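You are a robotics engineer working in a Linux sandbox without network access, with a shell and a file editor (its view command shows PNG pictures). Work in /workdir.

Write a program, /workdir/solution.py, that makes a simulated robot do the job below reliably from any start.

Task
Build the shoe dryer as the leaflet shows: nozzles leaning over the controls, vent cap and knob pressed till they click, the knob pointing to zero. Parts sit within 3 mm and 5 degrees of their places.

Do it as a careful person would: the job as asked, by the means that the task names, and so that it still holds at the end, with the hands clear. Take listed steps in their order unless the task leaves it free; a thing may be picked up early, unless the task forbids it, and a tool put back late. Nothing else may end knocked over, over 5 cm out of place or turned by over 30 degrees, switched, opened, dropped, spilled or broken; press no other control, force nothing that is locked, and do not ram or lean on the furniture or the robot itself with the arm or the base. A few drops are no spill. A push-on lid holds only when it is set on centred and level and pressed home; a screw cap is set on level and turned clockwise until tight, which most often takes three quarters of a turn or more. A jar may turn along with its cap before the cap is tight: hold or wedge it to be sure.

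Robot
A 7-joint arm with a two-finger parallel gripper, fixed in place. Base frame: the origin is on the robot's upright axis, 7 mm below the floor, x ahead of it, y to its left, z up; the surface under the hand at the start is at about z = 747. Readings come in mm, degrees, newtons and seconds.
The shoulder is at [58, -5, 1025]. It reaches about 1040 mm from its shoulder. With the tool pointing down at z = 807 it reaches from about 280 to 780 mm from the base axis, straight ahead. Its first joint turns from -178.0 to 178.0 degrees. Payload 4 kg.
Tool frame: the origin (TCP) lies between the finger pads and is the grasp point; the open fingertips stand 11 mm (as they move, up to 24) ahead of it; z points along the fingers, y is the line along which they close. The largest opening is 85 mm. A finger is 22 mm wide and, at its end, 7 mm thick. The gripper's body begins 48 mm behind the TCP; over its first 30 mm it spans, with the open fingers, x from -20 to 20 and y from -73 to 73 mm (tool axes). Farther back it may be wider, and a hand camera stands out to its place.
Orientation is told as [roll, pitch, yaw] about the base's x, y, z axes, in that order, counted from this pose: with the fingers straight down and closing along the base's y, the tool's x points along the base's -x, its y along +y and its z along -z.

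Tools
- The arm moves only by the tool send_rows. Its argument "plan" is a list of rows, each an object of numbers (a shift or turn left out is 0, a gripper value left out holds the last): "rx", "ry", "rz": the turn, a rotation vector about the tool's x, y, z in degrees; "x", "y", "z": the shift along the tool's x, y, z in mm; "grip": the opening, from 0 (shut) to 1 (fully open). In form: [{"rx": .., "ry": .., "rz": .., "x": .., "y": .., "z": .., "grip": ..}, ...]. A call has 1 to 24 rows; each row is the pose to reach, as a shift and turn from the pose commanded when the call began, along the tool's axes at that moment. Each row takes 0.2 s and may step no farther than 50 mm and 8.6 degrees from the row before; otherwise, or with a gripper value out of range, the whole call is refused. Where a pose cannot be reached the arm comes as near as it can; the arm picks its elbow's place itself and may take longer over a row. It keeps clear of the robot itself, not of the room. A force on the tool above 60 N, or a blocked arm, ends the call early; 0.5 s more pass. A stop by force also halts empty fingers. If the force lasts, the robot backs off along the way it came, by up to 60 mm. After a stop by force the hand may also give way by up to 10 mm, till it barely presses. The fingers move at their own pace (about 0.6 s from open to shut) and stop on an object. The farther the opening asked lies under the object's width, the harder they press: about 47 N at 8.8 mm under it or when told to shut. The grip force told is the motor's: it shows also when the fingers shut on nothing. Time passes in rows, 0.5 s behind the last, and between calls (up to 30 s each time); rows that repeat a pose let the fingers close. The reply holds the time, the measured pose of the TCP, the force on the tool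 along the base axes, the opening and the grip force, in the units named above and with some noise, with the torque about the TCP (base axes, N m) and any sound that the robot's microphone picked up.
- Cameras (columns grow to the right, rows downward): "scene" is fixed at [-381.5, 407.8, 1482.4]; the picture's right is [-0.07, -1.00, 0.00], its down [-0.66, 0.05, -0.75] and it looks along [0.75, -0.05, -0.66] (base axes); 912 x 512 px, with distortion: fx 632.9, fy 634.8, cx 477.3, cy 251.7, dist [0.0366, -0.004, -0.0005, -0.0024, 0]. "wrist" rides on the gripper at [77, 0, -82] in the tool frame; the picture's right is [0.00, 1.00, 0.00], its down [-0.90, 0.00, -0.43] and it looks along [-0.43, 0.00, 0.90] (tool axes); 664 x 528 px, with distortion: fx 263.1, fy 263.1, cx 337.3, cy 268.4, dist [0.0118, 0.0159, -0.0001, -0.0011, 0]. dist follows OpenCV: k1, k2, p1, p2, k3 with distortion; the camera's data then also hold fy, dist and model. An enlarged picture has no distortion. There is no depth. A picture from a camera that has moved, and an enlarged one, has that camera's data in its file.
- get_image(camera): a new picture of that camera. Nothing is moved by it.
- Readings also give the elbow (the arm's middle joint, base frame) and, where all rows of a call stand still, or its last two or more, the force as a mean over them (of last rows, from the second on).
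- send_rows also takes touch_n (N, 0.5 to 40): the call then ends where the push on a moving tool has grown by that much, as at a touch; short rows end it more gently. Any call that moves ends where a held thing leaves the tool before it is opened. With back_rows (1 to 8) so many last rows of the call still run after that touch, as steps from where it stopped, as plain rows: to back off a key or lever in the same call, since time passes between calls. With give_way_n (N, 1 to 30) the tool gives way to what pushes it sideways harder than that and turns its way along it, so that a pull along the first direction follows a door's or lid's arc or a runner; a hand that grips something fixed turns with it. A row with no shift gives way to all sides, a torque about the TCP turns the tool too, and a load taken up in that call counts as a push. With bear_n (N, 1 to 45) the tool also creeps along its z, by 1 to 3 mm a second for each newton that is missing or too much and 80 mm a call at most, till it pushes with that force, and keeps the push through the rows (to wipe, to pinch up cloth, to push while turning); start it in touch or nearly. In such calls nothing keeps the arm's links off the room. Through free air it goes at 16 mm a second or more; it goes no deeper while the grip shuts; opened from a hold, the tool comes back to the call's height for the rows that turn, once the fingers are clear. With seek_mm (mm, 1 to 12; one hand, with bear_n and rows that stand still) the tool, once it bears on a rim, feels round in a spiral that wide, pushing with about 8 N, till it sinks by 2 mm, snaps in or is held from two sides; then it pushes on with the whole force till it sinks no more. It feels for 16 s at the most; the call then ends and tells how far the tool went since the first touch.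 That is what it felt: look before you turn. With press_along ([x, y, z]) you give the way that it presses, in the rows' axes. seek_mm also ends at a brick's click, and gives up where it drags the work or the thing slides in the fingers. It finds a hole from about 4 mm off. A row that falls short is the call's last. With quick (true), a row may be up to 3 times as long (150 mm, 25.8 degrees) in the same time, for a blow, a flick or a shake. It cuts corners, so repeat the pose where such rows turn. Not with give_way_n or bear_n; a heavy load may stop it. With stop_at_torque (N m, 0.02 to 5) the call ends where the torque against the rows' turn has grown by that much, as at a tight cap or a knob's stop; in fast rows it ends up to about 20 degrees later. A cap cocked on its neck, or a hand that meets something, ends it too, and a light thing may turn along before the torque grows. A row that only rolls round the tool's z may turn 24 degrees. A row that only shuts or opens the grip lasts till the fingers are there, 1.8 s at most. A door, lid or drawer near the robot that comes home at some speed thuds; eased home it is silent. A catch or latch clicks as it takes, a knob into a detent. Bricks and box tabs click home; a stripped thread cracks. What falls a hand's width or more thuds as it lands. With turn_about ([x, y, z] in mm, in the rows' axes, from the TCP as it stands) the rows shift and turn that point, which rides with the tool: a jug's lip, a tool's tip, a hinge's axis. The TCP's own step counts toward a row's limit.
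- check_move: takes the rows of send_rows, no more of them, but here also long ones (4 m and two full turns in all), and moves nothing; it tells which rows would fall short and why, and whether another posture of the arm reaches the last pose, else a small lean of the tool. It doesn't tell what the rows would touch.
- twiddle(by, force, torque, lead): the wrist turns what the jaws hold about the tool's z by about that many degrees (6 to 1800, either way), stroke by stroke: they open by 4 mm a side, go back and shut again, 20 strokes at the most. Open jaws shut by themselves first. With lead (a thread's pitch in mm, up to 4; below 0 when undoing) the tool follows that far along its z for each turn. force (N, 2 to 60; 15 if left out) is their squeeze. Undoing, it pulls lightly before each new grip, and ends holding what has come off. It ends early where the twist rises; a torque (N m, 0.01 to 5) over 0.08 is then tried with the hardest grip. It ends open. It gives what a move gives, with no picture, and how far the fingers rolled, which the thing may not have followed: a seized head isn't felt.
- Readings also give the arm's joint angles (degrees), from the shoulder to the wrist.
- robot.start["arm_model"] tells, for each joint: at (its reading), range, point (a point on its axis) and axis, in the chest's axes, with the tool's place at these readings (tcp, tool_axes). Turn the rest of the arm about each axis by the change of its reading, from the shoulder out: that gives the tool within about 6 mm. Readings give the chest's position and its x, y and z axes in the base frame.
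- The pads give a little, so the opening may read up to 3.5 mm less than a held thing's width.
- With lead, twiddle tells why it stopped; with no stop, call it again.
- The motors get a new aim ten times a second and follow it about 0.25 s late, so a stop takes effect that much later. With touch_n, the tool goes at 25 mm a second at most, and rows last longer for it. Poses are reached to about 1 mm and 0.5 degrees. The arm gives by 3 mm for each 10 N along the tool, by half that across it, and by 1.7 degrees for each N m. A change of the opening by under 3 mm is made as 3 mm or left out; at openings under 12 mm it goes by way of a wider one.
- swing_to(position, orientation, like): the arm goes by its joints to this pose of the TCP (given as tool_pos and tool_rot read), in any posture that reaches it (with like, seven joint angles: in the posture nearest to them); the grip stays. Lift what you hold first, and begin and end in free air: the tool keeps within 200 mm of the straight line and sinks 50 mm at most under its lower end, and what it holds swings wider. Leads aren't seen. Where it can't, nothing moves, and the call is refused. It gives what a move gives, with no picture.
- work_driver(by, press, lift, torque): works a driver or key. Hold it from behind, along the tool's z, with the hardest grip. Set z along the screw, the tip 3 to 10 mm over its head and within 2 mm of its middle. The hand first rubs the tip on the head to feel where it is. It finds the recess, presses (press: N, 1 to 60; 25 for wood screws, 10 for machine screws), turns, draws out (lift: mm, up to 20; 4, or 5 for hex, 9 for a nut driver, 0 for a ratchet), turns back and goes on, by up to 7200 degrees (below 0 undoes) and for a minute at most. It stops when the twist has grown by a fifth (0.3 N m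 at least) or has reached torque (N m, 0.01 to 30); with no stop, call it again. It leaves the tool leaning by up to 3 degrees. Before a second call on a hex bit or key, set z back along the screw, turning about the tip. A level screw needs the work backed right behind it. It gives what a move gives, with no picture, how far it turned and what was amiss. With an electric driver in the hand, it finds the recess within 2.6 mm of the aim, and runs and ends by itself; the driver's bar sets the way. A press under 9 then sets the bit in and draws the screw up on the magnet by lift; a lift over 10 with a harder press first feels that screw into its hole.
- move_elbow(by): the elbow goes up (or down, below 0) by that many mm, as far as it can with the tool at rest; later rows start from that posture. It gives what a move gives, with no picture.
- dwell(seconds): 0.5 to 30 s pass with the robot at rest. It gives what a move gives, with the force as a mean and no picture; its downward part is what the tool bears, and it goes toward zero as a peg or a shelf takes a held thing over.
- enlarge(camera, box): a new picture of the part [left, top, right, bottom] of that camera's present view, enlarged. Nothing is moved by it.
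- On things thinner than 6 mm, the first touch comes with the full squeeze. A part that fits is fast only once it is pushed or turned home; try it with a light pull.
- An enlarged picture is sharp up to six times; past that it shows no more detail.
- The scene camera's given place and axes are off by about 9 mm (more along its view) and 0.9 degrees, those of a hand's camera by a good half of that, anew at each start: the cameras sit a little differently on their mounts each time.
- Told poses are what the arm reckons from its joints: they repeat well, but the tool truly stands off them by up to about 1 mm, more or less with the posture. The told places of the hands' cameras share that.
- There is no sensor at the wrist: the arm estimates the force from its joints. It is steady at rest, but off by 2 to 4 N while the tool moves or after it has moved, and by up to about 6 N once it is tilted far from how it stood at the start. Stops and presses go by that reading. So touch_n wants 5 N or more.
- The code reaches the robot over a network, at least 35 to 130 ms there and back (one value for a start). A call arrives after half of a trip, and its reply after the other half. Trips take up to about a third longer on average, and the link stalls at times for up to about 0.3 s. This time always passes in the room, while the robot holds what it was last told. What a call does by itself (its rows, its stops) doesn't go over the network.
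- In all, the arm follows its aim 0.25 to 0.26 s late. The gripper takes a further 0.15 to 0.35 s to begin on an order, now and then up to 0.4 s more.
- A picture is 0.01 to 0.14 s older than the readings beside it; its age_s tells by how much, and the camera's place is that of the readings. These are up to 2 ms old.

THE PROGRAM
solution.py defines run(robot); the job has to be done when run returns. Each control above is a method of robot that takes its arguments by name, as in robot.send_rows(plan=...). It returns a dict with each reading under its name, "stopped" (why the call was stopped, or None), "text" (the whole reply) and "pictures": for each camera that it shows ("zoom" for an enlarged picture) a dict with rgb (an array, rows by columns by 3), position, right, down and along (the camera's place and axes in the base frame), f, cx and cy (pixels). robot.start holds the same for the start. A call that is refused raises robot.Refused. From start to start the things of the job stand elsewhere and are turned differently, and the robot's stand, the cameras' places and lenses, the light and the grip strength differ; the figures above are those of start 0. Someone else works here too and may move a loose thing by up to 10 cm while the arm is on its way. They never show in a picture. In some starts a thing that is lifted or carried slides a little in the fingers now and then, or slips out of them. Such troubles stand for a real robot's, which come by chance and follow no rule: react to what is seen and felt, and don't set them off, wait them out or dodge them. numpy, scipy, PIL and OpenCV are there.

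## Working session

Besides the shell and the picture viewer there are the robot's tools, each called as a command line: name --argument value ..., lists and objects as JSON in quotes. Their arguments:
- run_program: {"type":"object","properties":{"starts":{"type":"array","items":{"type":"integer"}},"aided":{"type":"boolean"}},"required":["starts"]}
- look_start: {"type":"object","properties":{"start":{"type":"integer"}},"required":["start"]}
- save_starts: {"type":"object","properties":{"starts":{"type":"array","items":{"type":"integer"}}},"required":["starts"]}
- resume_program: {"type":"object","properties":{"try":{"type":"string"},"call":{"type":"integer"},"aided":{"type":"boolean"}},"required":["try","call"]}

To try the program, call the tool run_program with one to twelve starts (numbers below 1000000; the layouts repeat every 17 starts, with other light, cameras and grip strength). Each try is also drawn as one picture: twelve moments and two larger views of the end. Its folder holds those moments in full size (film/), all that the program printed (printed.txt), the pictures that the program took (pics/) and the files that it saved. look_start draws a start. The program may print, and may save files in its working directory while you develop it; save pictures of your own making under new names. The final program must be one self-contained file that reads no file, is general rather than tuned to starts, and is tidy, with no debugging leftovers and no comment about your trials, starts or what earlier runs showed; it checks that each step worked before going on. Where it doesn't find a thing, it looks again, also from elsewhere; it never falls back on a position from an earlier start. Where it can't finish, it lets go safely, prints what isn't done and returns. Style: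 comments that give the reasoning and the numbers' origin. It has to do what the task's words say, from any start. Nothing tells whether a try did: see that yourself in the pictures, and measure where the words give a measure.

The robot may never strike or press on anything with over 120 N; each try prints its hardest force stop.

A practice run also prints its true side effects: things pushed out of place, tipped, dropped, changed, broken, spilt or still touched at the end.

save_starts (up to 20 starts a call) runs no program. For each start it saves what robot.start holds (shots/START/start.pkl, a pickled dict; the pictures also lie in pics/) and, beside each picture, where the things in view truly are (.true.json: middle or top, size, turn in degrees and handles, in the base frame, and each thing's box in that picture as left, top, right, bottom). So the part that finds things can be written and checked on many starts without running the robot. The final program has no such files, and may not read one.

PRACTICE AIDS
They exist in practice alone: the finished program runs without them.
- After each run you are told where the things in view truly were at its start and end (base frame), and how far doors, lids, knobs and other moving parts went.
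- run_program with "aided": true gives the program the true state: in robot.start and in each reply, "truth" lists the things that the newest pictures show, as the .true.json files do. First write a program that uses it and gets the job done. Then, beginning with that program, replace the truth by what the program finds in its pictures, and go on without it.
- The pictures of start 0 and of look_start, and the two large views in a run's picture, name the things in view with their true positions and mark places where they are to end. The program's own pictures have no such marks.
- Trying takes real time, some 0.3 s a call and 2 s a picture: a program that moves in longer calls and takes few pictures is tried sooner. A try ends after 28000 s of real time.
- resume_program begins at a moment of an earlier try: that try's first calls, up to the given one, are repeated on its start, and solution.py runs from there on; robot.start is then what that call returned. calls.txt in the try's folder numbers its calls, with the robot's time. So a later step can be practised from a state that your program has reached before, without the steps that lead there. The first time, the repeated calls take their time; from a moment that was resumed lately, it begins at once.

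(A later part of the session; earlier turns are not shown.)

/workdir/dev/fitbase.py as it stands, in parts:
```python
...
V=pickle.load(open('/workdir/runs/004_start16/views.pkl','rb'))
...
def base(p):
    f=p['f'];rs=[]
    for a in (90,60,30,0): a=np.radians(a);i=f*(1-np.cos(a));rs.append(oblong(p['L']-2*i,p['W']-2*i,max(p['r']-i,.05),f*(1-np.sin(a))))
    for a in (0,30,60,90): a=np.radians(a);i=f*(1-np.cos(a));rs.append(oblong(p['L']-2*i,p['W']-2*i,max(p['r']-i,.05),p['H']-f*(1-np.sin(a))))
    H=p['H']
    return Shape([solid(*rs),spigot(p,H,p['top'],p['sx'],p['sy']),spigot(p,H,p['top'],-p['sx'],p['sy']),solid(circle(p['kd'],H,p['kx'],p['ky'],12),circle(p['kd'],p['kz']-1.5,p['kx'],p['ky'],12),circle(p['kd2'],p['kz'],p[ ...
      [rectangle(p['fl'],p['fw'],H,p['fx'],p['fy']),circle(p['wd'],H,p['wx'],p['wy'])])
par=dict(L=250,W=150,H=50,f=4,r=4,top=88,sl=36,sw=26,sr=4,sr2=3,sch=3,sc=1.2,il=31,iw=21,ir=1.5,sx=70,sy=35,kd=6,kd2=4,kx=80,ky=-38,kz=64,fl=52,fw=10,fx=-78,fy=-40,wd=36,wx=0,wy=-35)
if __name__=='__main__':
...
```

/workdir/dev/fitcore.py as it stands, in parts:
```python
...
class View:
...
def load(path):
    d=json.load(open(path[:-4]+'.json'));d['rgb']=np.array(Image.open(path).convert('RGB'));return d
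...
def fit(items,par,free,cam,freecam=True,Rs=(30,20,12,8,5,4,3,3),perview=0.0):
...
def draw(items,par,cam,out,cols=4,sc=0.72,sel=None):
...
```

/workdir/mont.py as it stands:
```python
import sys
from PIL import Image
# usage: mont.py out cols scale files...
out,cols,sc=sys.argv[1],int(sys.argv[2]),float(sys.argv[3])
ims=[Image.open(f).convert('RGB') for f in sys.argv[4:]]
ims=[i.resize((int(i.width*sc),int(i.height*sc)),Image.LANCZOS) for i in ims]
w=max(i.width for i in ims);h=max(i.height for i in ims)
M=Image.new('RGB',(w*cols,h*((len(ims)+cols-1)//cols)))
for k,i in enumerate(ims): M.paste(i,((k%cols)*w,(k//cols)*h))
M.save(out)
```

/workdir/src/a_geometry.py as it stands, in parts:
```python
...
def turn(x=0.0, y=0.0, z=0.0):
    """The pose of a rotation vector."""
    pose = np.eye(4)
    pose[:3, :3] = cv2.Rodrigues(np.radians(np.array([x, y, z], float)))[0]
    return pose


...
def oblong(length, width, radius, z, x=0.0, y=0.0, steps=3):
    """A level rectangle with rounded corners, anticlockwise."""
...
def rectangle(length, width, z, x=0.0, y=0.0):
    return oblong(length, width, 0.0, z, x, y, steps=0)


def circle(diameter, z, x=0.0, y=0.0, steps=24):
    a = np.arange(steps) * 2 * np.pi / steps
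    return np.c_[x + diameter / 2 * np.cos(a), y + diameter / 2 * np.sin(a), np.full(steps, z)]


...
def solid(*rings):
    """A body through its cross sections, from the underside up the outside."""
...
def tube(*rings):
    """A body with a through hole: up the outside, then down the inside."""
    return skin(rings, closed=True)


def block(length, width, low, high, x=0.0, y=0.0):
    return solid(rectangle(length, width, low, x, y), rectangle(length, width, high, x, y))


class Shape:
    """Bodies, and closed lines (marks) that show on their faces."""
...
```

View /workdir/pics/m.png

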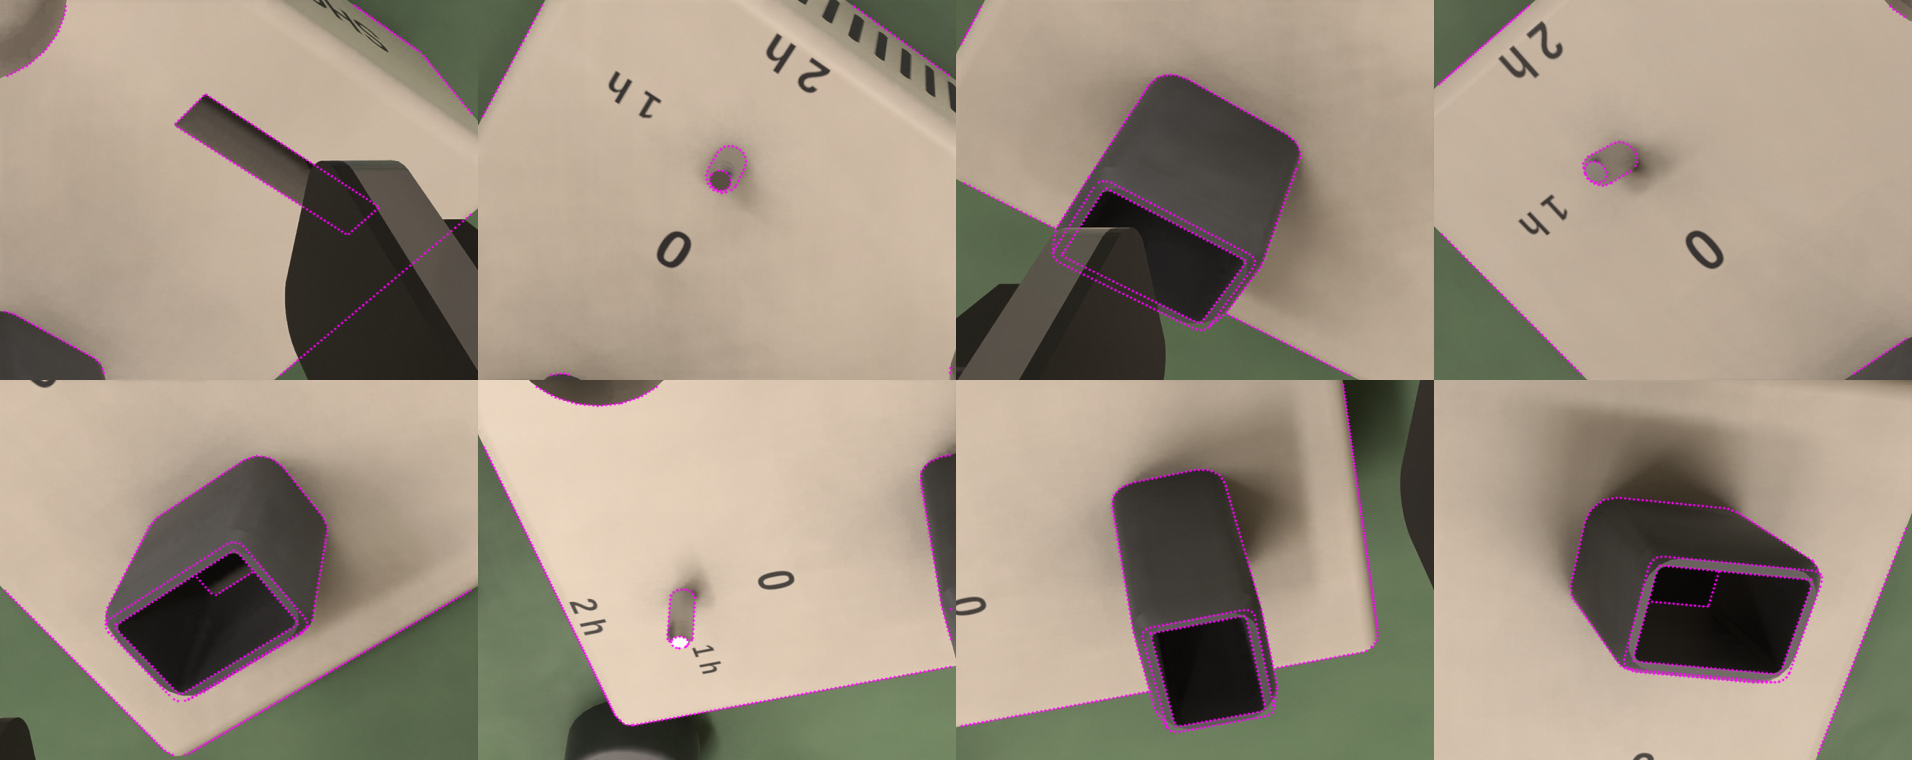

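```bash
cd /workdir/dev && sed -i "s/max(p\['r'\]-i,.05),f\*(1-np.sin(a))))/max(p['r']-i,.05),p['z0']+f*(1-np.sin(a))))/; s/par=dict(L=250/par=dict(z0=2,L=250/" fitbase.py && cat > fitbase2.py <<'E'
from fitbase import *
par.update(H=52,top=88,sy=32,fx=-78,fy=-46,wy=-40,ky=-44,kz=64,f=5,r=5.1,sr=6,sr2=4.5,sc=1.5,il=30,iw=20,ir=3,fl=51.5,fw=9.5,wd=37)
cam=np.array([-1.47,-1.4,7.5,-0.44,0.21,0.47])
it=dict(build=base,pose=np.array([364.6,398,749.3,-33.2]),views=[View(v['pic']) for v in V[:30]])
if __name__=='__main__':
  fit([it],par,[],cam,Rs=(15,10,8,5),perview=2)
  fit([it],par,[k for k in par if k not in('L','H')],cam,Rs=(6,5,4,3,3),perview=2)
  draw([it],par,cam,'/workdir/pics/m.png',2,1.4,sel=[11,23])
E
time python3 fitbase2.py | cut -c1-700
```

```text
med res 0.23 inl 0.76 cam [-1.48 -1.55  7.2  -0.47  0.21  0.46]
{}
[364.58 398.11 749.28 -33.2 ] [[0.2, -0.1, -0.0], [0.3, -0.3, -0.2], [-0.1, -0.1, -0.4], [-0.1, -0.0, -0.3], [-0.0, 0.0, -0.2], [-0.2, -0.2, -0.0], [0.0, 0.1, -0.1], [-0.1, -0.1, -0.3], [0.0, 0.2, -0.2], [0.1, 0.3, -0.2], [0.0, 0.3, 0.2], [0.0, -0.1, 0.1], [-0.1, -0.1, 0.4], [-0.3, -0.1, 0.1], [0.1, 0.0, 0.3], [0.0, 0.1, 0.5], [-0.1, 0.2, 0.7], [0.3, -0.2, 0.3], [-0.2, -0.0, -0.0], [-0.1, 0.2, -0.2], [-0.0, -0.1, -0.0], [-0.0, 0.1, 0.2], [-0.1, 0.1, 0.3], [-0.1, -0.3, -0.0], [0.1, 0.1, -0.1], [0.2, 0.1, -0.3], [-0.1, -0.1, -0.3], [-0.0, -0.0, -0.2], [-0.1, -0.0, 0.0], [-0.0, -0.0, -0.0]]
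med res 0.14 inl 0.89 cam [-1.47 -1.42  7.31 -0.44  0.21  0.47]
{'z0': 2.56, 'W': 149.96, 'f': 5.01, 'r': 5.06, 'top': 87.98, 'sl': 35.92, 'sw': 25.96, 'sr': 5.83, 'sr2': 5.91, 'sch': 3.09, 'sc': 1.74, 'il': 29.01, 'iw': 19.01, 'ir': 1.93, 'sx': 69.94, 'sy': 32.03, 'kd': 6.04, 'kd2': 4.08, 'kx': 79.9, 'ky': -43.94, 'kz': 64.0, 'fl': 51.48, 'fw': 9.48, 'fx': -78.02, 'fy': -45.94, 'wd': 36.91, 'wx': -0.1, 'wy': -39.95}
[364.57 398.07 749.27 -33.21] [[0.2, -0.1, -0.1], [0.2, -0.3, -0.3], [-0.1, -0.1, -0.5], [0.1, -0.2, -0.0], [-0.0, 0.0, -0.3], [-0.2, -0.3, 0.0], [0.0, 0.1, -0.0], [-0.0, -0.0, -0.2], [0.1, 0.3, -0.2], [0.2, 0.3, 0.0], [0.2, 0.3, -0.1], [-0.1, -0.0, 0.3], [-0.1, -0.0, 0.4], [-0.3, -0.1, 0.2], [0.2, -0.0, 0.1], [0.1, 0.1, 0.5], [0.1, -0.0, 0.4], [-0.1, 0.1, 0.6], [-0.1, 0.0, 0.0], [-0.1, 0.3, -0.2], [-0.2, -0.2, -0.3], [0.1, 0.1, 0.3], [-0.1, -0.2, -0.1], [-0.2, -0.0, 0.3], [0.1, 0.1, -0.1], [0.2, 0.2, -0.3], [-0.2, -0.1, -0.6], [0.1, -0.0, -0.1], [-0.1, -0.1, -0.2], [0.0, -0.0, 0.4]]
real	0m6.636s
user	0m8.845s
sys	0m0.357s
```

View /workdir/pics/m.png

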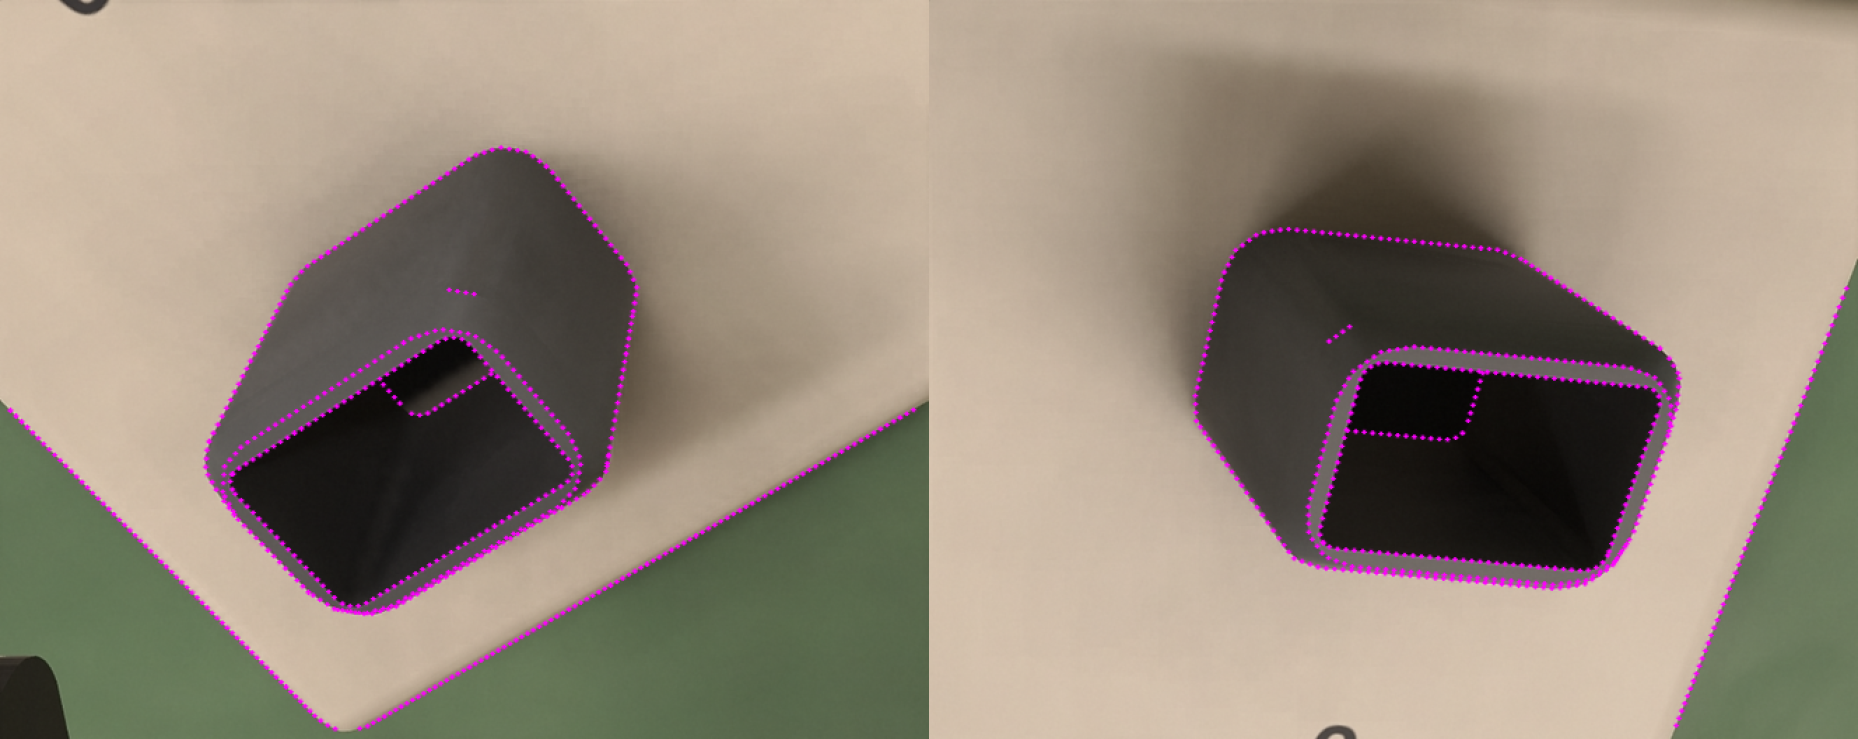

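```bash
cd /workdir/dev && cat > fitparts.py <<'E'
from fitbase2 import *
cam=np.array([-1.47,-1.42,7.31,-0.44,0.21,0.47])
def item(name,build,dz=0):
    vs=[v for v in V if v['name']==name];t=vs[0]['truth']
    return dict(build=build,pose=np.array([*t['centre'][:2],t['foot_top_z'][0]+dz+.3,t['yaw']]),views=[View(v['pic']) for v in vs])
def rounded(d,h,f,z0=0): return [circle(d,z0)]+[circle(d-2*f*(1-np.cos(a)),h-f*(1-np.sin(a))) for a in np.radians([0,30,60,90])]
J={}
J['vent cap']=(lambda p:Shape([solid(*rounded(p['d'],p['h'],p['f']))]),dict(d=44,h=17,f=2))
J['timer knob']=(lambda p:Shape([solid(*rounded(p['d'],p['h'],p['f']))],[rectangle(p['mw'],p['ml'],p['mh'],0,p['my'])]),dict(d=30,h=18,f=2,mw=2.5,ml=10.5,my=8.7,mh=18.3))
J['cedar puck']=(lambda p:Shape([solid(circle(p['d'],0),circle(p['d'],p['h1']),circle(p['d2'],p['h']))]),dict(d=34,h=22,h1=20,d2=31))
J['drip collar']=(lambda p:Shape([tube(oblong(p['l']-2*p['c'],p['w']-2*p['c'],p['r'],0),oblong(p['l'],p['w'],p['r'],p['h1']),oblong(p['l'],p['w'],p['r'],14),oblong(p['il'],p['iw'],p['ir'],14),oblong(p['il2'],p['iw2'],p['ir'],0))]),dict(l=58,w=48,r=7,c=3,h1=4,il=37.5,iw=27.5,ir=2,il2=37.5,iw2=27.5))
J['air duct']=(lambda p:Shape([tube(oblong(p['l'],p['w'],p['r'],0),oblong(p['l'],p['w'],p['r'],p['h1']),oblong(p['sl'],p['sw'],6,p['h2']),oblong(p['sl'],p['sw'],6,p['h']-3),oblong(p['sl']-3.5,p['sw']-3.5,6,p['h']),oblong(p['il'],p['iw'],2,p['h']),oblong(p['il'],p['iw'],2,0))]),dict(l=44,w=34,r=6,h1=75,h2=75,h=105,sl=36,sw=26,il=29,iw=19))
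J['air filter']=(lambda p:Shape([solid(oblong(p['l'],p['w'],1,0),oblong(p['l'],p['w'],1,48)),block(p['hl'],p['hw'],-4,p['hh'],p['hx'],p['hy'])],[rectangle(p['sl'],p['sw'],p['hh'],p['hx'],p['hy'])]),dict(l=50,w=8,hl=70,hw=34,hh=12,hx=0,hy=0,sl=53,sw=11))
J['duct bridge']=(lambda p:Shape([solid(oblong(p['l']-2*p['f'],p['w']-2*p['f'],.5,0),oblong(p['l']-.6*p['f'],p['w']-.6*p['f'],p['r']*.8,.3*p['f']),oblong(p['l'],p['w'],p['r'],p['f']),oblong(p['l'],p['w'],p['r'],8-p['f']),oblong(p['l']-.6*p['f'],p['w']-.6*p['f'],p['r']*.8,8-.3*p['f']),oblong(p['l']-2*p['f'],p['w']-2*p['f'],.5,8))],[rectangle(p['il'],p['iw'],8,s*p['x']) for s in(1,-1)]),dict(l=198,w=44,r=2,f=1.5,il=38,iw=28,x=70))
if __name__=='__main__':
  ims=[]
  for name,(b,p) in J.items():
    print(name);it=item(name,b)
    fit([it],p,[],cam,False,Rs=(15,10),perview=2)
    fit([it],p,list(p),cam,False,Rs=(20,15,10,6,5,4,3,3) if 'bridge' not in name else (6,4,3,3),perview=10)
    draw([it],p,cam,'/tmp/a.png',2,.72,sel=[0,2]);ims.append(np.array(Image.open('/tmp/a.png')))
  ims.append(ims[0]*0)
  Image.fromarray(np.vstack([np.hstack(ims[i:i+2]) for i in range(0,8,2)])).save('/workdir/pics/m.png')
E
time python3 fitparts.py | grep -v '^{}' | cut -c1-300
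```

```text
vent cap
med res 0.43 inl 0.8 cam [-1.47 -1.42  7.31 -0.44  0.21  0.47]
[478.42 204.12 749.56 -52.78] [[0.1, 0.2, -0.3], [0.1, 0.2, -0.0], [0.0, 0.2, 0.2], [0.2, 0.0, 0.4], [-0.3, -0.6, -0.0]]
med res 0.36 inl 0.83 cam [-1.47 -1.42  7.31 -0.44  0.21  0.47]
{'d': 44.1, 'h': 16.57, 'f': 1.22}
[478.49 204.12 749.07 -51.99] [[0.1, 0.2, 0.0], [-0.1, 0.1, -0.1], [0.1, -0.1, 0.1], [0.2, 0.0, 0.2], [-0.2, -0.2, -0.2]]
timer knob
med res 0.31 inl 0.89 cam [-1.47 -1.42  7.31 -0.44  0.21  0.47]
[-27.01 557.2  749.23  90.17] [[0.1, -0.1, -0.3], [-0.1, -0.0, 0.1], [-0.0, -0.1, 0.2], [0.2, 0.3, 0.2], [-0.1, -0.0, -0.2]]
med res 0.18 inl 0.96 cam [-1.47 -1.42  7.31 -0.44  0.21  0.47]
{'d': 29.95, 'h': 17.82, 'f': 1.43, 'mw': 2.6, 'ml': 10.67, 'my': 8.25, 'mh': 18.79}
[-27.   557.2  749.02  90.04] [[0.0, -0.1, -0.3], [-0.2, -0.1, 0.2], [0.1, -0.1, 0.1], [0.2, 0.3, 0.2], [-0.1, -0.0, -0.2]]
cedar puck
med res 0.6 inl 0.72 cam [-1.47 -1.42  7.31 -0.44  0.21  0.47]
[ 625.73  216.85  749.51 -107.92] [[0.1, -0.0, -0.0], [-0.2, -0.0, -0.2], [-0.1, 0.1, 0.3], [0.1, -0.0, 0.4], [0.1, -0.0, -0.4]]
med res 0.1 inl 0.95 cam [-1.47 -1.42  7.31 -0.44  0.21  0.47]
{'d': 34.1, 'h': 20.63, 'h1': 19.06, 'd2': 31.07}
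[ 625.69  216.75  750.49 -107.9 ] [[0.1, 0.1, 0.0], [-0.2, 0.1, -0.2], [0.0, -0.0, 0.1], [0.2, 0.1, 0.2], [-0.0, -0.2, -0.1]]
drip collar
med res 0.24 inl 0.88 cam [-1.47 -1.42  7.31 -0.44  0.21  0.47]
[132.94 482.97 749.85  79.98] [[0.1, -0.4, -0.5], [0.1, 0.0, 0.2], [-0.5, 0.3, 0.2], [0.2, 0.1, 0.2], [0.1, 0.1, -0.1]]
med res 0.06 inl 0.99 cam [-1.47 -1.42  7.31 -0.44  0.21  0.47]
{'l': 58.07, 'w': 48.07, 'r': 5.93, 'c': 3.0, 'h1': 3.97, 'il': 37.44, 'iw': 27.45, 'ir': 1.95, 'il2': 37.52, 'iw2': 27.54}
[132.92 482.96 749.39  79.98] [[-0.1, -0.1, -0.5], [0.2, 0.1, 0.3], [-0.1, 0.2, 0.1], [0.2, -0.1, 0.2], [-0.2, -0.1, -0.1]]
air duct
med res 0.39 inl 0.81 cam [-1.47 -1.42  7.31 -0.44  0.21  0.47]
[546.04 152.7  748.57 -88.08] [[0.5, 0.3, -0.2], [0.4, 0.3, 0.2], [-0.2, -0.7, 0.0], [-0.3, -0.3, 0.2], [-0.3, 0.4, -0.1]]
med res 0.18 inl 0.93 cam [-1.47 -1.42  7.31 -0.44  0.21  0.47]
{'l': 43.54, 'w': 33.6, 'r': 6.01, 'h1': 75.37, 'h2': 75.28, 'h': 105.49, 'sl': 35.99, 'sw': 25.95, 'il': 29.0, 'iw': 19.0}
[546.09 152.68 748.7  -88.1 ] [[0.2, -0.1, -0.3], [0.2, 0.3, 0.1], [-0.3, -0.0, 0.1], [-0.0, -0.2, 0.2], [0.0, 0.0, -0.2]]
air filter
med res 0.99 inl 0.48 cam [-1.47 -1.42  7.31 -0.44  0.21  0.47]
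[121.2  592.75 753.27 -35.85] [[-0.5, -0.0, 0.1], [-0.3, 0.2, 0.6], [0.4, -0.0, -0.7], [-0.0, 0.6, -1.0], [0.4, -0.8, 1.0]]
med res 0.18 inl 0.84 cam [-1.47 -1.42  7.31 -0.44  0.21  0.47]
{'l': 50.05, 'w': 8.08, 'hl': 69.65, 'hw': 35.71, 'hh': 11.24, 'hx': 0.06, 'hy': -0.08, 'sl': 52.46, 'sw': 9.97}
[120.74 592.75 752.98 -35.83] [[-0.8, -0.3, -0.4], [0.0, -0.1, 0.1], [0.5, -0.1, 0.1], [0.1, 0.2, 0.5], [0.1, 0.3, -0.3]]
duct bridge
med res 0.26 inl 0.88 cam [-1.47 -1.42  7.31 -0.44  0.21  0.47]
[302.97 265.99 760.73 -37.9 ] [[0.3, 0.0, -0.3], [0.1, 0.1, 0.1], [0.3, -0.1, 0.5], [-0.1, -0.2, 0.0], [-0.7, 0.2, -0.5]]
med res 0.17 inl 0.89 cam [-1.47 -1.42  7.31 -0.44  0.21  0.47]
{'l': 197.45, 'w': 43.85, 'r': 1.96, 'f': 1.48, 'il': 37.53, 'iw': 27.54, 'x': 69.96}
[302.98 266.   761.18 -37.91] [[0.3, -0.3, -0.3], [0.1, 0.1, 0.1], [-0.1, 0.1, 0.4], [0.0, -0.0, 0.0], [-0.3, 0.1, -0.3]]
real	0m6.791s
user	0m8.912s
sys	0m0.346s
```

View /workdir/pics/m.png

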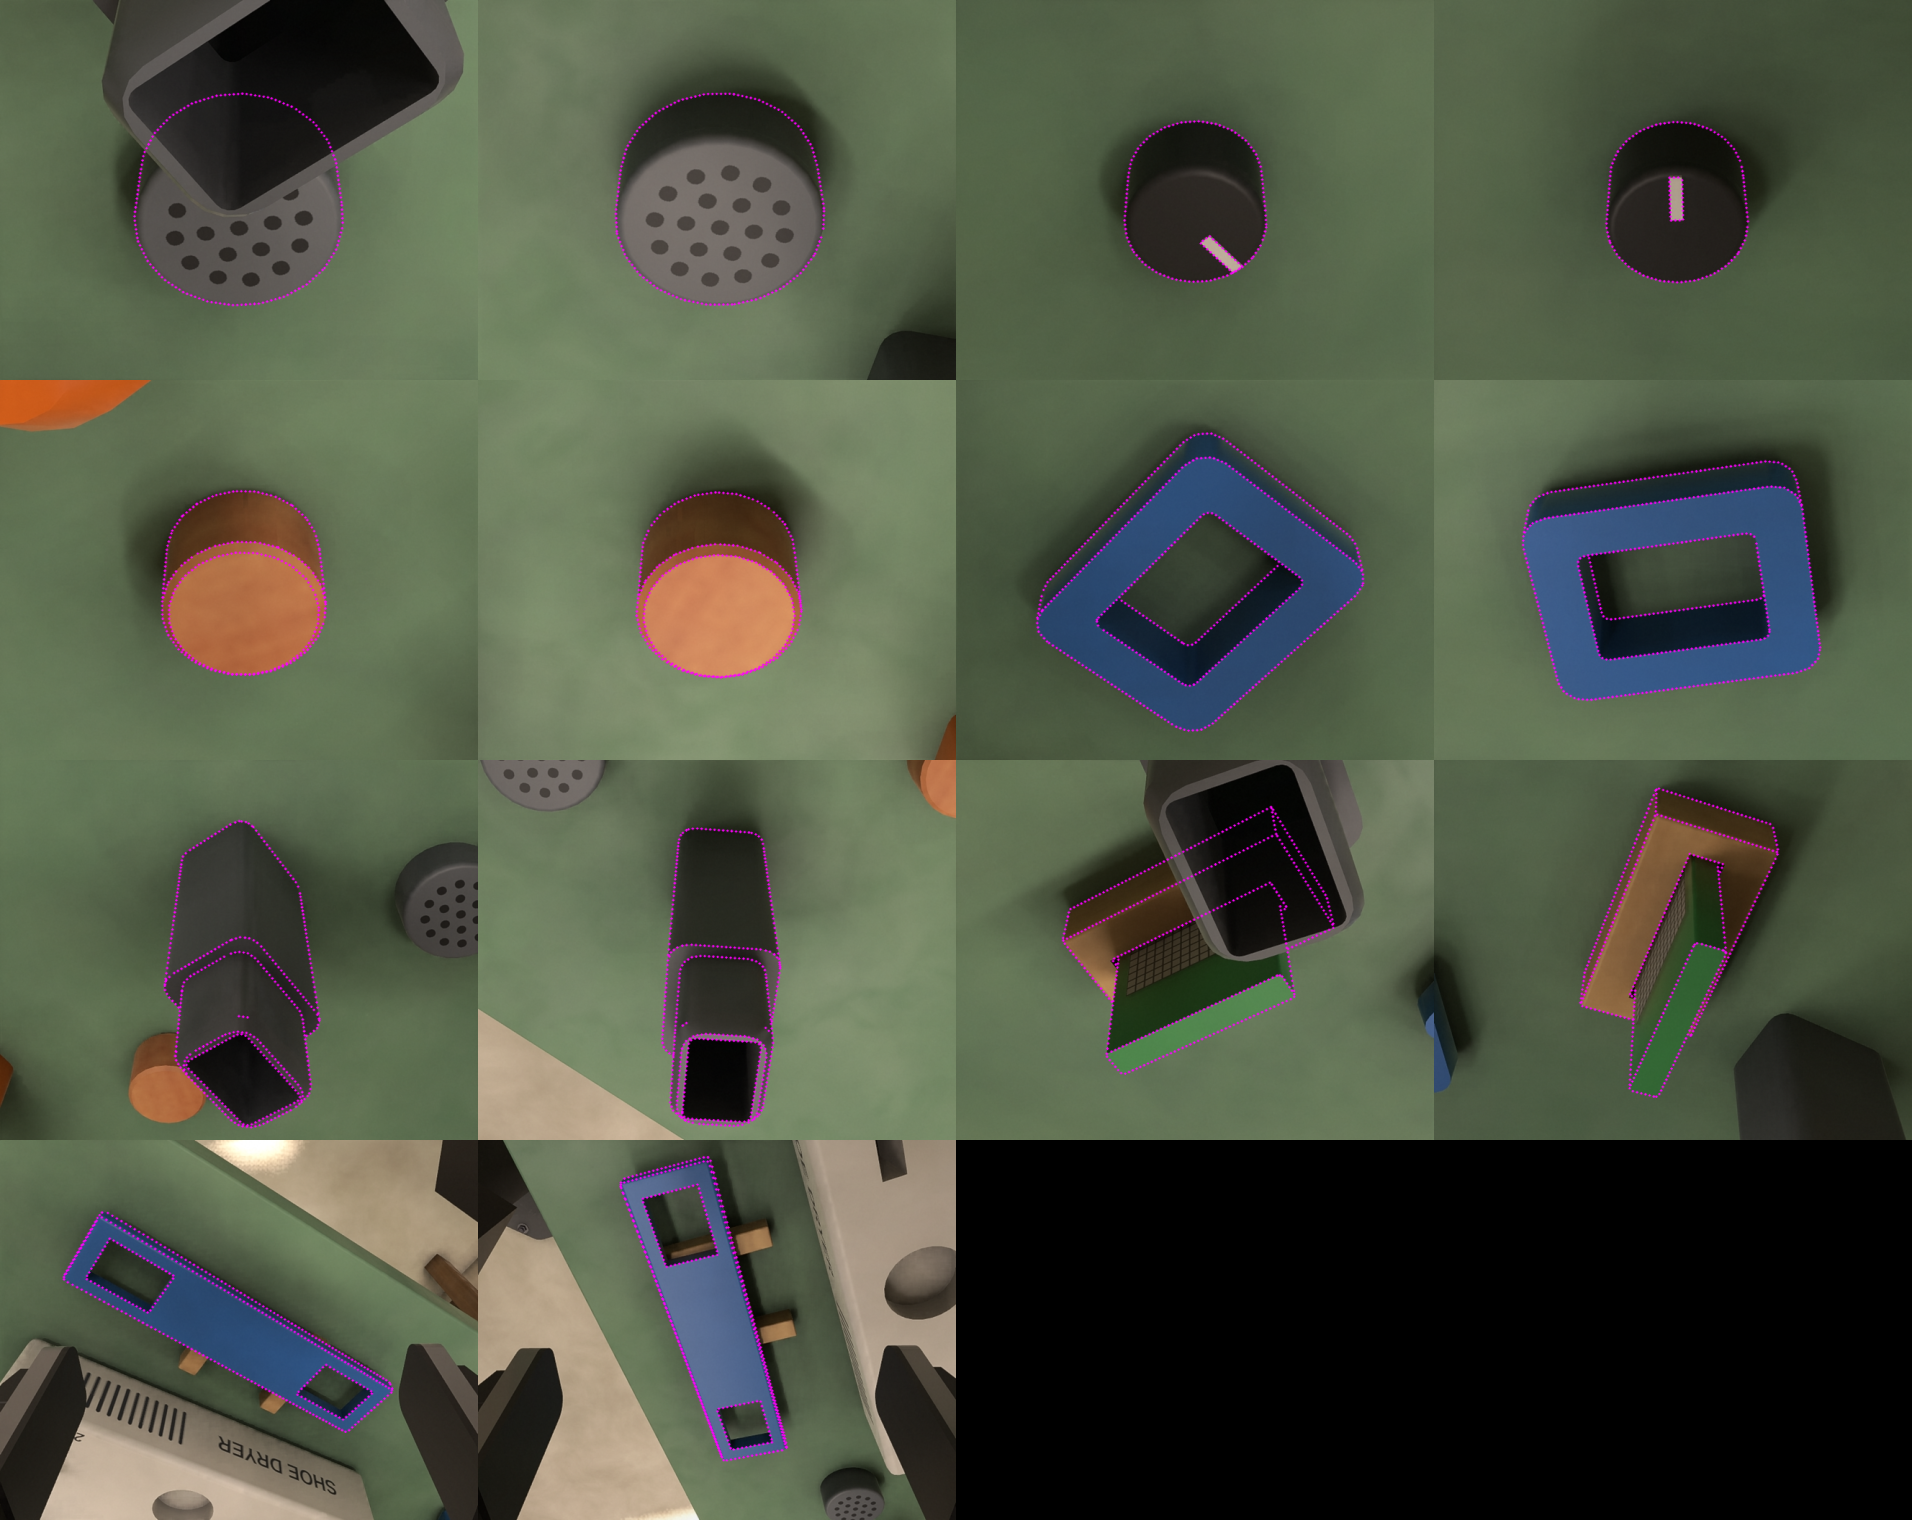

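```bash
cd /workdir/dev && cat > fitnoz.py <<'E'
from fitbase2 import *
par.update(z0=2.5,sr2=6,sc=1.75,il=29,iw=19,ir=2)
P='/workdir/runs/005_start15/pics/'
cam15=np.zeros(6)
b=dict(build=base,pose=np.array([331,507,745,-125.]),views=[View(load(P+f'{i:03d}_zoom.png')) for i in(29,32,36,40,43)])
fit([b],par,[],cam15,Rs=(30,25,20,15,10,6,4,3,3),perview=30)
def noz(p):
    r=[oblong(p['l'],p['w'],p['r'],0),oblong(p['l'],p['w'],p['r'],p['z0'])]
    for k in '123': r.append(oblong(p['l'+k],p['w'+k],p['r'+k],p['z'+k],0,p['y'+k]))
    r.append(oblong(p['l4'],p['w4'],min(p['r4'],p['w4']/2-.01,p['l4']/2-.01),p['z4'],0,p['y4']))
    return Shape([solid(*r)])
p=dict(l=43.5,w=33.5,r=6,z0=26,l1=46,w1=38,r1=10,z1=40,y1=-3,l2=44,w2=42,r2=15,z2=55,y2=-12,l3=36,w3=35,r3=15,z3=66,y3=-20,l4=22,w4=20,r4=9.5,z4=72,y4=-24)
c=np.array([9,484,745.])+turn(z=-148)[:3,:3]@[0,10.5,0]
n=dict(build=noz,pose=np.r_[c,-148],views=[View(load(P+f'{i:03d}_zoom.png')) for i in(4,7,11,15,18,22,25)])
if __name__=='__main__':
  fit([n],p,[],cam15,False,Rs=(20,15),perview=10)
  fit([n],p,list(p),cam15,False,Rs=(20,20,15,15,10,10,8,6,6,6,5,5,4,4,3,3),perview=20)
  draw([n],p,cam15,'/workdir/pics/m.png',4,.72)
E
time python3 fitnoz.py | cut -c1-500
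```

```text
med res 0.11 inl 0.91 cam [-6.64  3.57 -6.66 -0.18  0.15  0.12]
{}
[ 331.49  507.35  745.45 -124.98] [[-0.1, -0.0, -0.0], [0.1, 0.3, 0.2], [0.1, -0.2, -0.1], [-0.1, 0.0, 0.1], [0.0, -0.1, -0.2]]
med res 1.13 inl 0.46 cam [-6.64  3.57 -6.66 -0.18  0.15  0.12]
{}
[  13.89  476.11  746.66 -147.54] [[0.4, -0.5, -0.7], [-0.1, -0.9, -0.9], [0.6, -0.9, 2.0], [-1.1, -0.1, -0.4], [-0.6, 0.4, -0.1], [0.1, 1.4, 0.7], [0.7, 0.5, -0.7]]
med res 0.23 inl 0.87 cam [-6.64  3.57 -6.66 -0.18  0.15  0.12]
{'l': 43.58, 'w': 33.49, 'r': 6.01, 'z0': 25.7, 'l1': 46.27, 'w1': 42.45, 'r1': 11.42, 'z1': 36.68, 'y1': -3.25, 'l2': 45.87, 'w2': 48.08, 'r2': 15.4, 'z2': 49.96, 'y2': -8.79, 'l3': 37.84, 'w3': 39.75, 'r3': 15.41, 'z3': 64.39, 'y3': -17.09, 'l4': 22.28, 'w4': 22.23, 'r4': 11.18, 'z4': 72.19, 'y4': -24.04}
[  14.02  475.99  745.19 -147.56] [[-0.1, -0.2, -0.1], [-0.4, -0.1, -0.1], [0.3, 0.3, 0.2], [-0.0, 0.2, 0.0], [0.0, -0.1, 0.0], [0.1, 0.1, 0.1], [-0.0, -0.3, -0.2]]
real	0m3.769s
user	0m5.750s
sys	0m0.287s
```

View /workdir/pics/m.png

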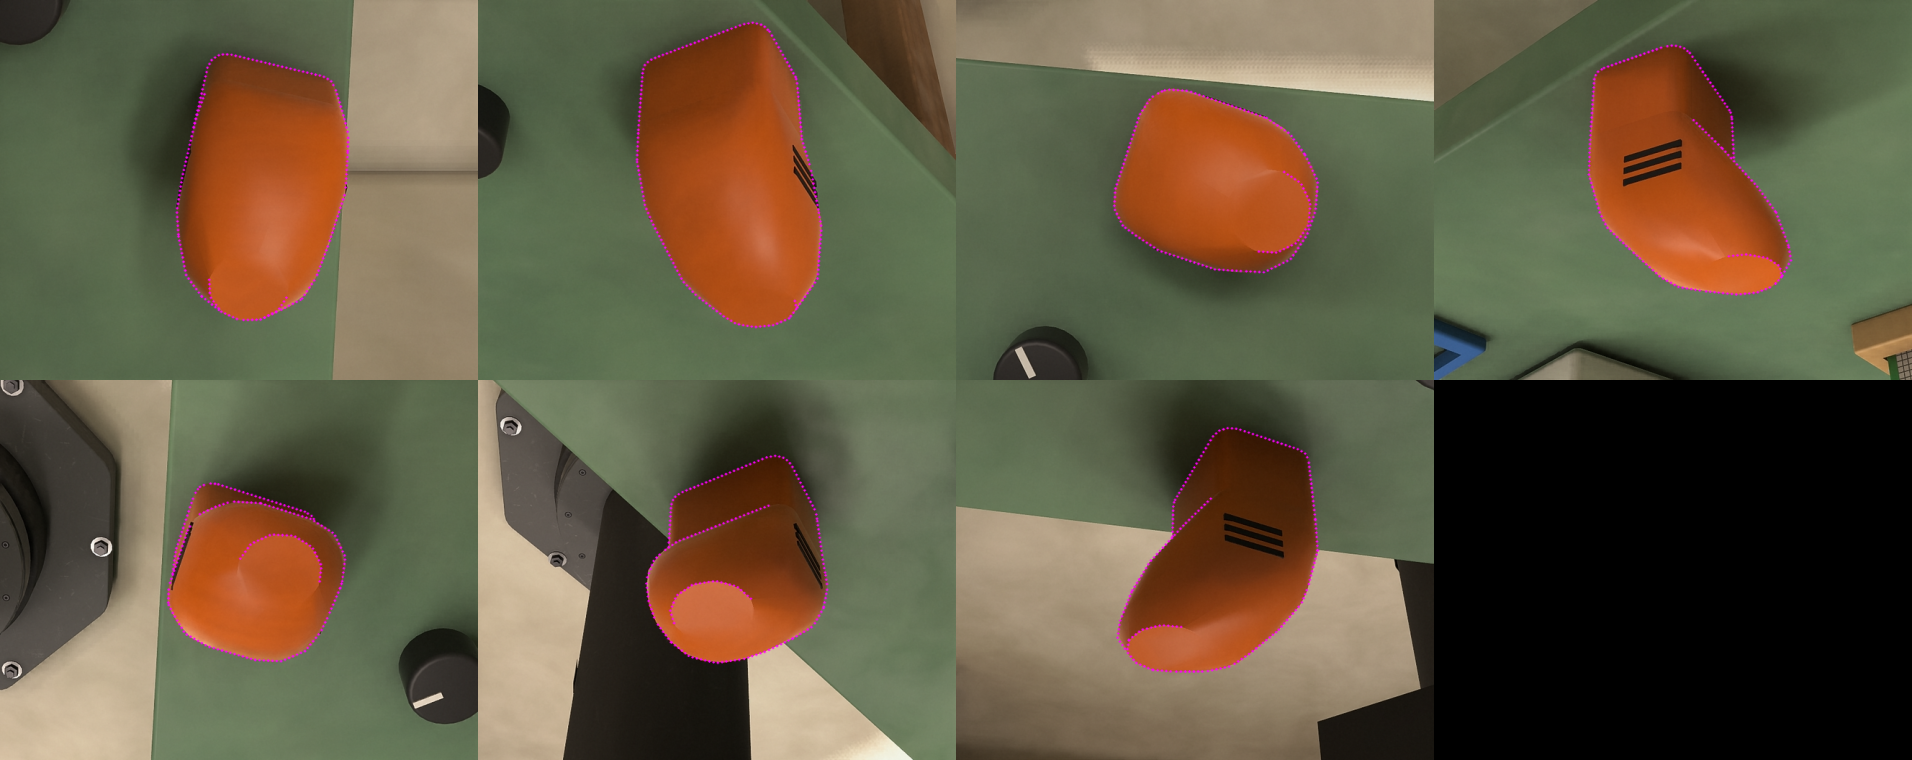

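```bash
cd /workdir && python3 mont.py pics/m2.png 6 0.48 $(for i in $(seq 0 16); do echo shots/$i/pics/000_wrist.png; done); cd dev; cat > col.py <<'E'
from fitcore import *
import glob
def lc(rgb):
    l=np.log(cv2.GaussianBlur(rgb.astype(np.float32),(0,0),1)+8);return l[...,0]-l[...,1],l[...,2]-l[...,1],l[...,1]
def tab(rgb):
    a,b,g=lc(rgb);m=(a<-.07)&(b<-.1);return np.round([np.median(a[m]),np.median(b[m]),np.exp(np.median(g[m]))-8,a[m].std(),b[m].std()],2)
for i in range(17):
    s=pickle.load(open(f'../shots/{i}/start.pkl','rb'));print(i,tab(s['pictures']['wrist']['rgb']),tab(s['pictures']['scene']['rgb']))
V=pickle.load(open('/workdir/runs/004_start16/views.pkl','rb'))
for k in(0,1,7,13,19,25,31,36,42,46,50,53,58,63,67): print(k,tab(V[k]['pic']['rgb']))
ims=[]
for i in (0,2,6,9,11,16):
    rgb=pickle.load(open(f'../shots/{i}/start.pkl','rb'))['pictures']['wrist']['rgb'];a,b,g=lc(rgb)
    im=np.full((600,600,3),255,np.uint8);im[::60]=220;im[:,::60]=220;im[300]=150;im[:,300]=150
    im[np.clip(300-b*240,0,599).astype(int),np.clip(300+a*240,0,599).astype(int)]=rgb;ims.append(im)
Image.fromarray(np.vstack([np.hstack(ims[:3]),np.hstack(ims[3:])])).save('../pics/m.png')
E
python3 col.py
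```

```text
0 [-1.3000e-01 -3.0000e-01  1.2722e+02  2.0000e-02  2.0000e-02] [-1.7000e-01 -2.9000e-01  1.1927e+02  2.0000e-02  2.0000e-02]
1 [-1.6000e-01 -3.0000e-01  1.1846e+02  3.0000e-02  3.0000e-02] [-1.7000e-01 -2.8000e-01  1.3955e+02  2.0000e-02  2.0000e-02]
2 [-2.2000e-01 -2.2000e-01  1.4078e+02  3.0000e-02  2.0000e-02] [-2.0000e-01 -2.2000e-01  1.3488e+02  2.0000e-02  2.0000e-02]
3 [-1.600e-01 -3.000e-01  1.254e+02  2.000e-02  3.000e-02] [-1.5000e-01 -3.3000e-01  1.3087e+02  2.0000e-02  2.0000e-02]
4 [-1.8000e-01 -3.0000e-01  1.0547e+02  2.0000e-02  2.0000e-02] [-1.6000e-01 -3.1000e-01  1.2704e+02  2.0000e-02  2.0000e-02]
5 [-1.800e-01 -3.000e-01  9.678e+01  2.000e-02  2.000e-02] [-1.9000e-01 -2.9000e-01  1.3335e+02  3.0000e-02  2.0000e-02]
6 [-2.300e-01 -2.200e-01  9.534e+01  3.000e-02  3.000e-02] [-2.2000e-01 -2.4000e-01  1.0448e+02  3.0000e-02  2.0000e-02]
7 [-1.600e-01 -2.800e-01  1.384e+02  2.000e-02  3.000e-02] [-1.800e-01 -2.900e-01  1.264e+02  2.000e-02  2.000e-02]
8 [-1.6000e-01 -2.8000e-01  1.2389e+02  3.0000e-02  3.0000e-02] [-2.000e-01 -2.500e-01  1.286e+02  2.000e-02  2.000e-02]
9 [-1.6000e-01 -2.9000e-01  1.0286e+02  3.0000e-02  3.0000e-02] [-1.8000e-01 -2.7000e-01  1.2842e+02  2.0000e-02  2.0000e-02]
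10 [-1.400e-01 -2.900e-01  9.941e+01  3.000e-02  3.000e-02] [-1.3000e-01 -3.0000e-01  1.1429e+02  2.0000e-02  2.0000e-02]
11 [-1.6000e-01 -2.9000e-01  1.1938e+02  3.0000e-02  3.0000e-02] [-1.600e-01 -3.000e-01  1.304e+02  3.000e-02  3.000e-02]
12 [-1.8000e-01 -3.2000e-01  1.2725e+02  3.0000e-02  3.0000e-02] [-1.600e-01 -3.300e-01  1.235e+02  2.000e-02  2.000e-02]
13 [-1.600e-01 -2.900e-01  1.462e+02  3.000e-02  3.000e-02] [-1.7000e-01 -3.2000e-01  1.2293e+02  2.0000e-02  2.0000e-02]
14 [-1.9000e-01 -3.0000e-01  1.2894e+02  2.0000e-02  3.0000e-02] [-1.7000e-01 -3.2000e-01  1.1993e+02  2.0000e-02  2.0000e-02]
15 [-1.500e-01 -2.800e-01  9.651e+01  2.000e-02  2.000e-02] [-1.6000e-01 -2.9000e-01  1.2334e+02  2.0000e-02  2.0000e-02]
16 [-1.4000e-01 -2.8000e-01  1.1574e+02  2.0000e-02  2.0000e-02] [-1.5000e-01 -2.9000e-01  1.1188e+02  1.0000e-02  2.0000e-02]
0 [-1.5000e-01 -2.8000e-01  1.1499e+02  2.0000e-02  2.0000e-02]
1 [-1.5000e-01 -2.8000e-01  1.1276e+02  2.0000e-02  2.0000e-02]
7 [-1.4000e-01 -2.8000e-01  1.0195e+02  2.0000e-02  2.0000e-02]
13 [-1.3000e-01 -2.7000e-01  1.0545e+02  2.0000e-02  2.0000e-02]
19 [-1.4000e-01 -2.8000e-01  1.0988e+02  2.0000e-02  3.0000e-02]
25 [-1.4000e-01 -2.8000e-01  1.1244e+02  2.0000e-02  3.0000e-02]
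31 [-1.3000e-01 -2.6000e-01  1.0643e+02  1.0000e-02  2.0000e-02]
36 [-1.2000e-01 -2.5000e-01  1.1462e+02  1.0000e-02  2.0000e-02]
42 [-1.200e-01 -2.500e-01  1.314e+02  1.000e-02  1.000e-02]
46 [-1.2000e-01 -2.6000e-01  1.1205e+02  1.0000e-02  1.0000e-02]
50 [-1.4000e-01 -2.9000e-01  1.1304e+02  2.0000e-02  1.0000e-02]
53 [-1.4000e-01 -2.7000e-01  1.0048e+02  1.0000e-02  3.0000e-02]
58 [-1.2000e-01 -2.5000e-01  1.0673e+02  6.0000e-02  8.0000e-02]
63 [-1.4000e-01 -2.7000e-01  1.0022e+02  1.0000e-02  1.0000e-02]
67 [-1.4000e-01 -2.8000e-01  1.0625e+02  4.0000e-02  4.0000e-02]
```

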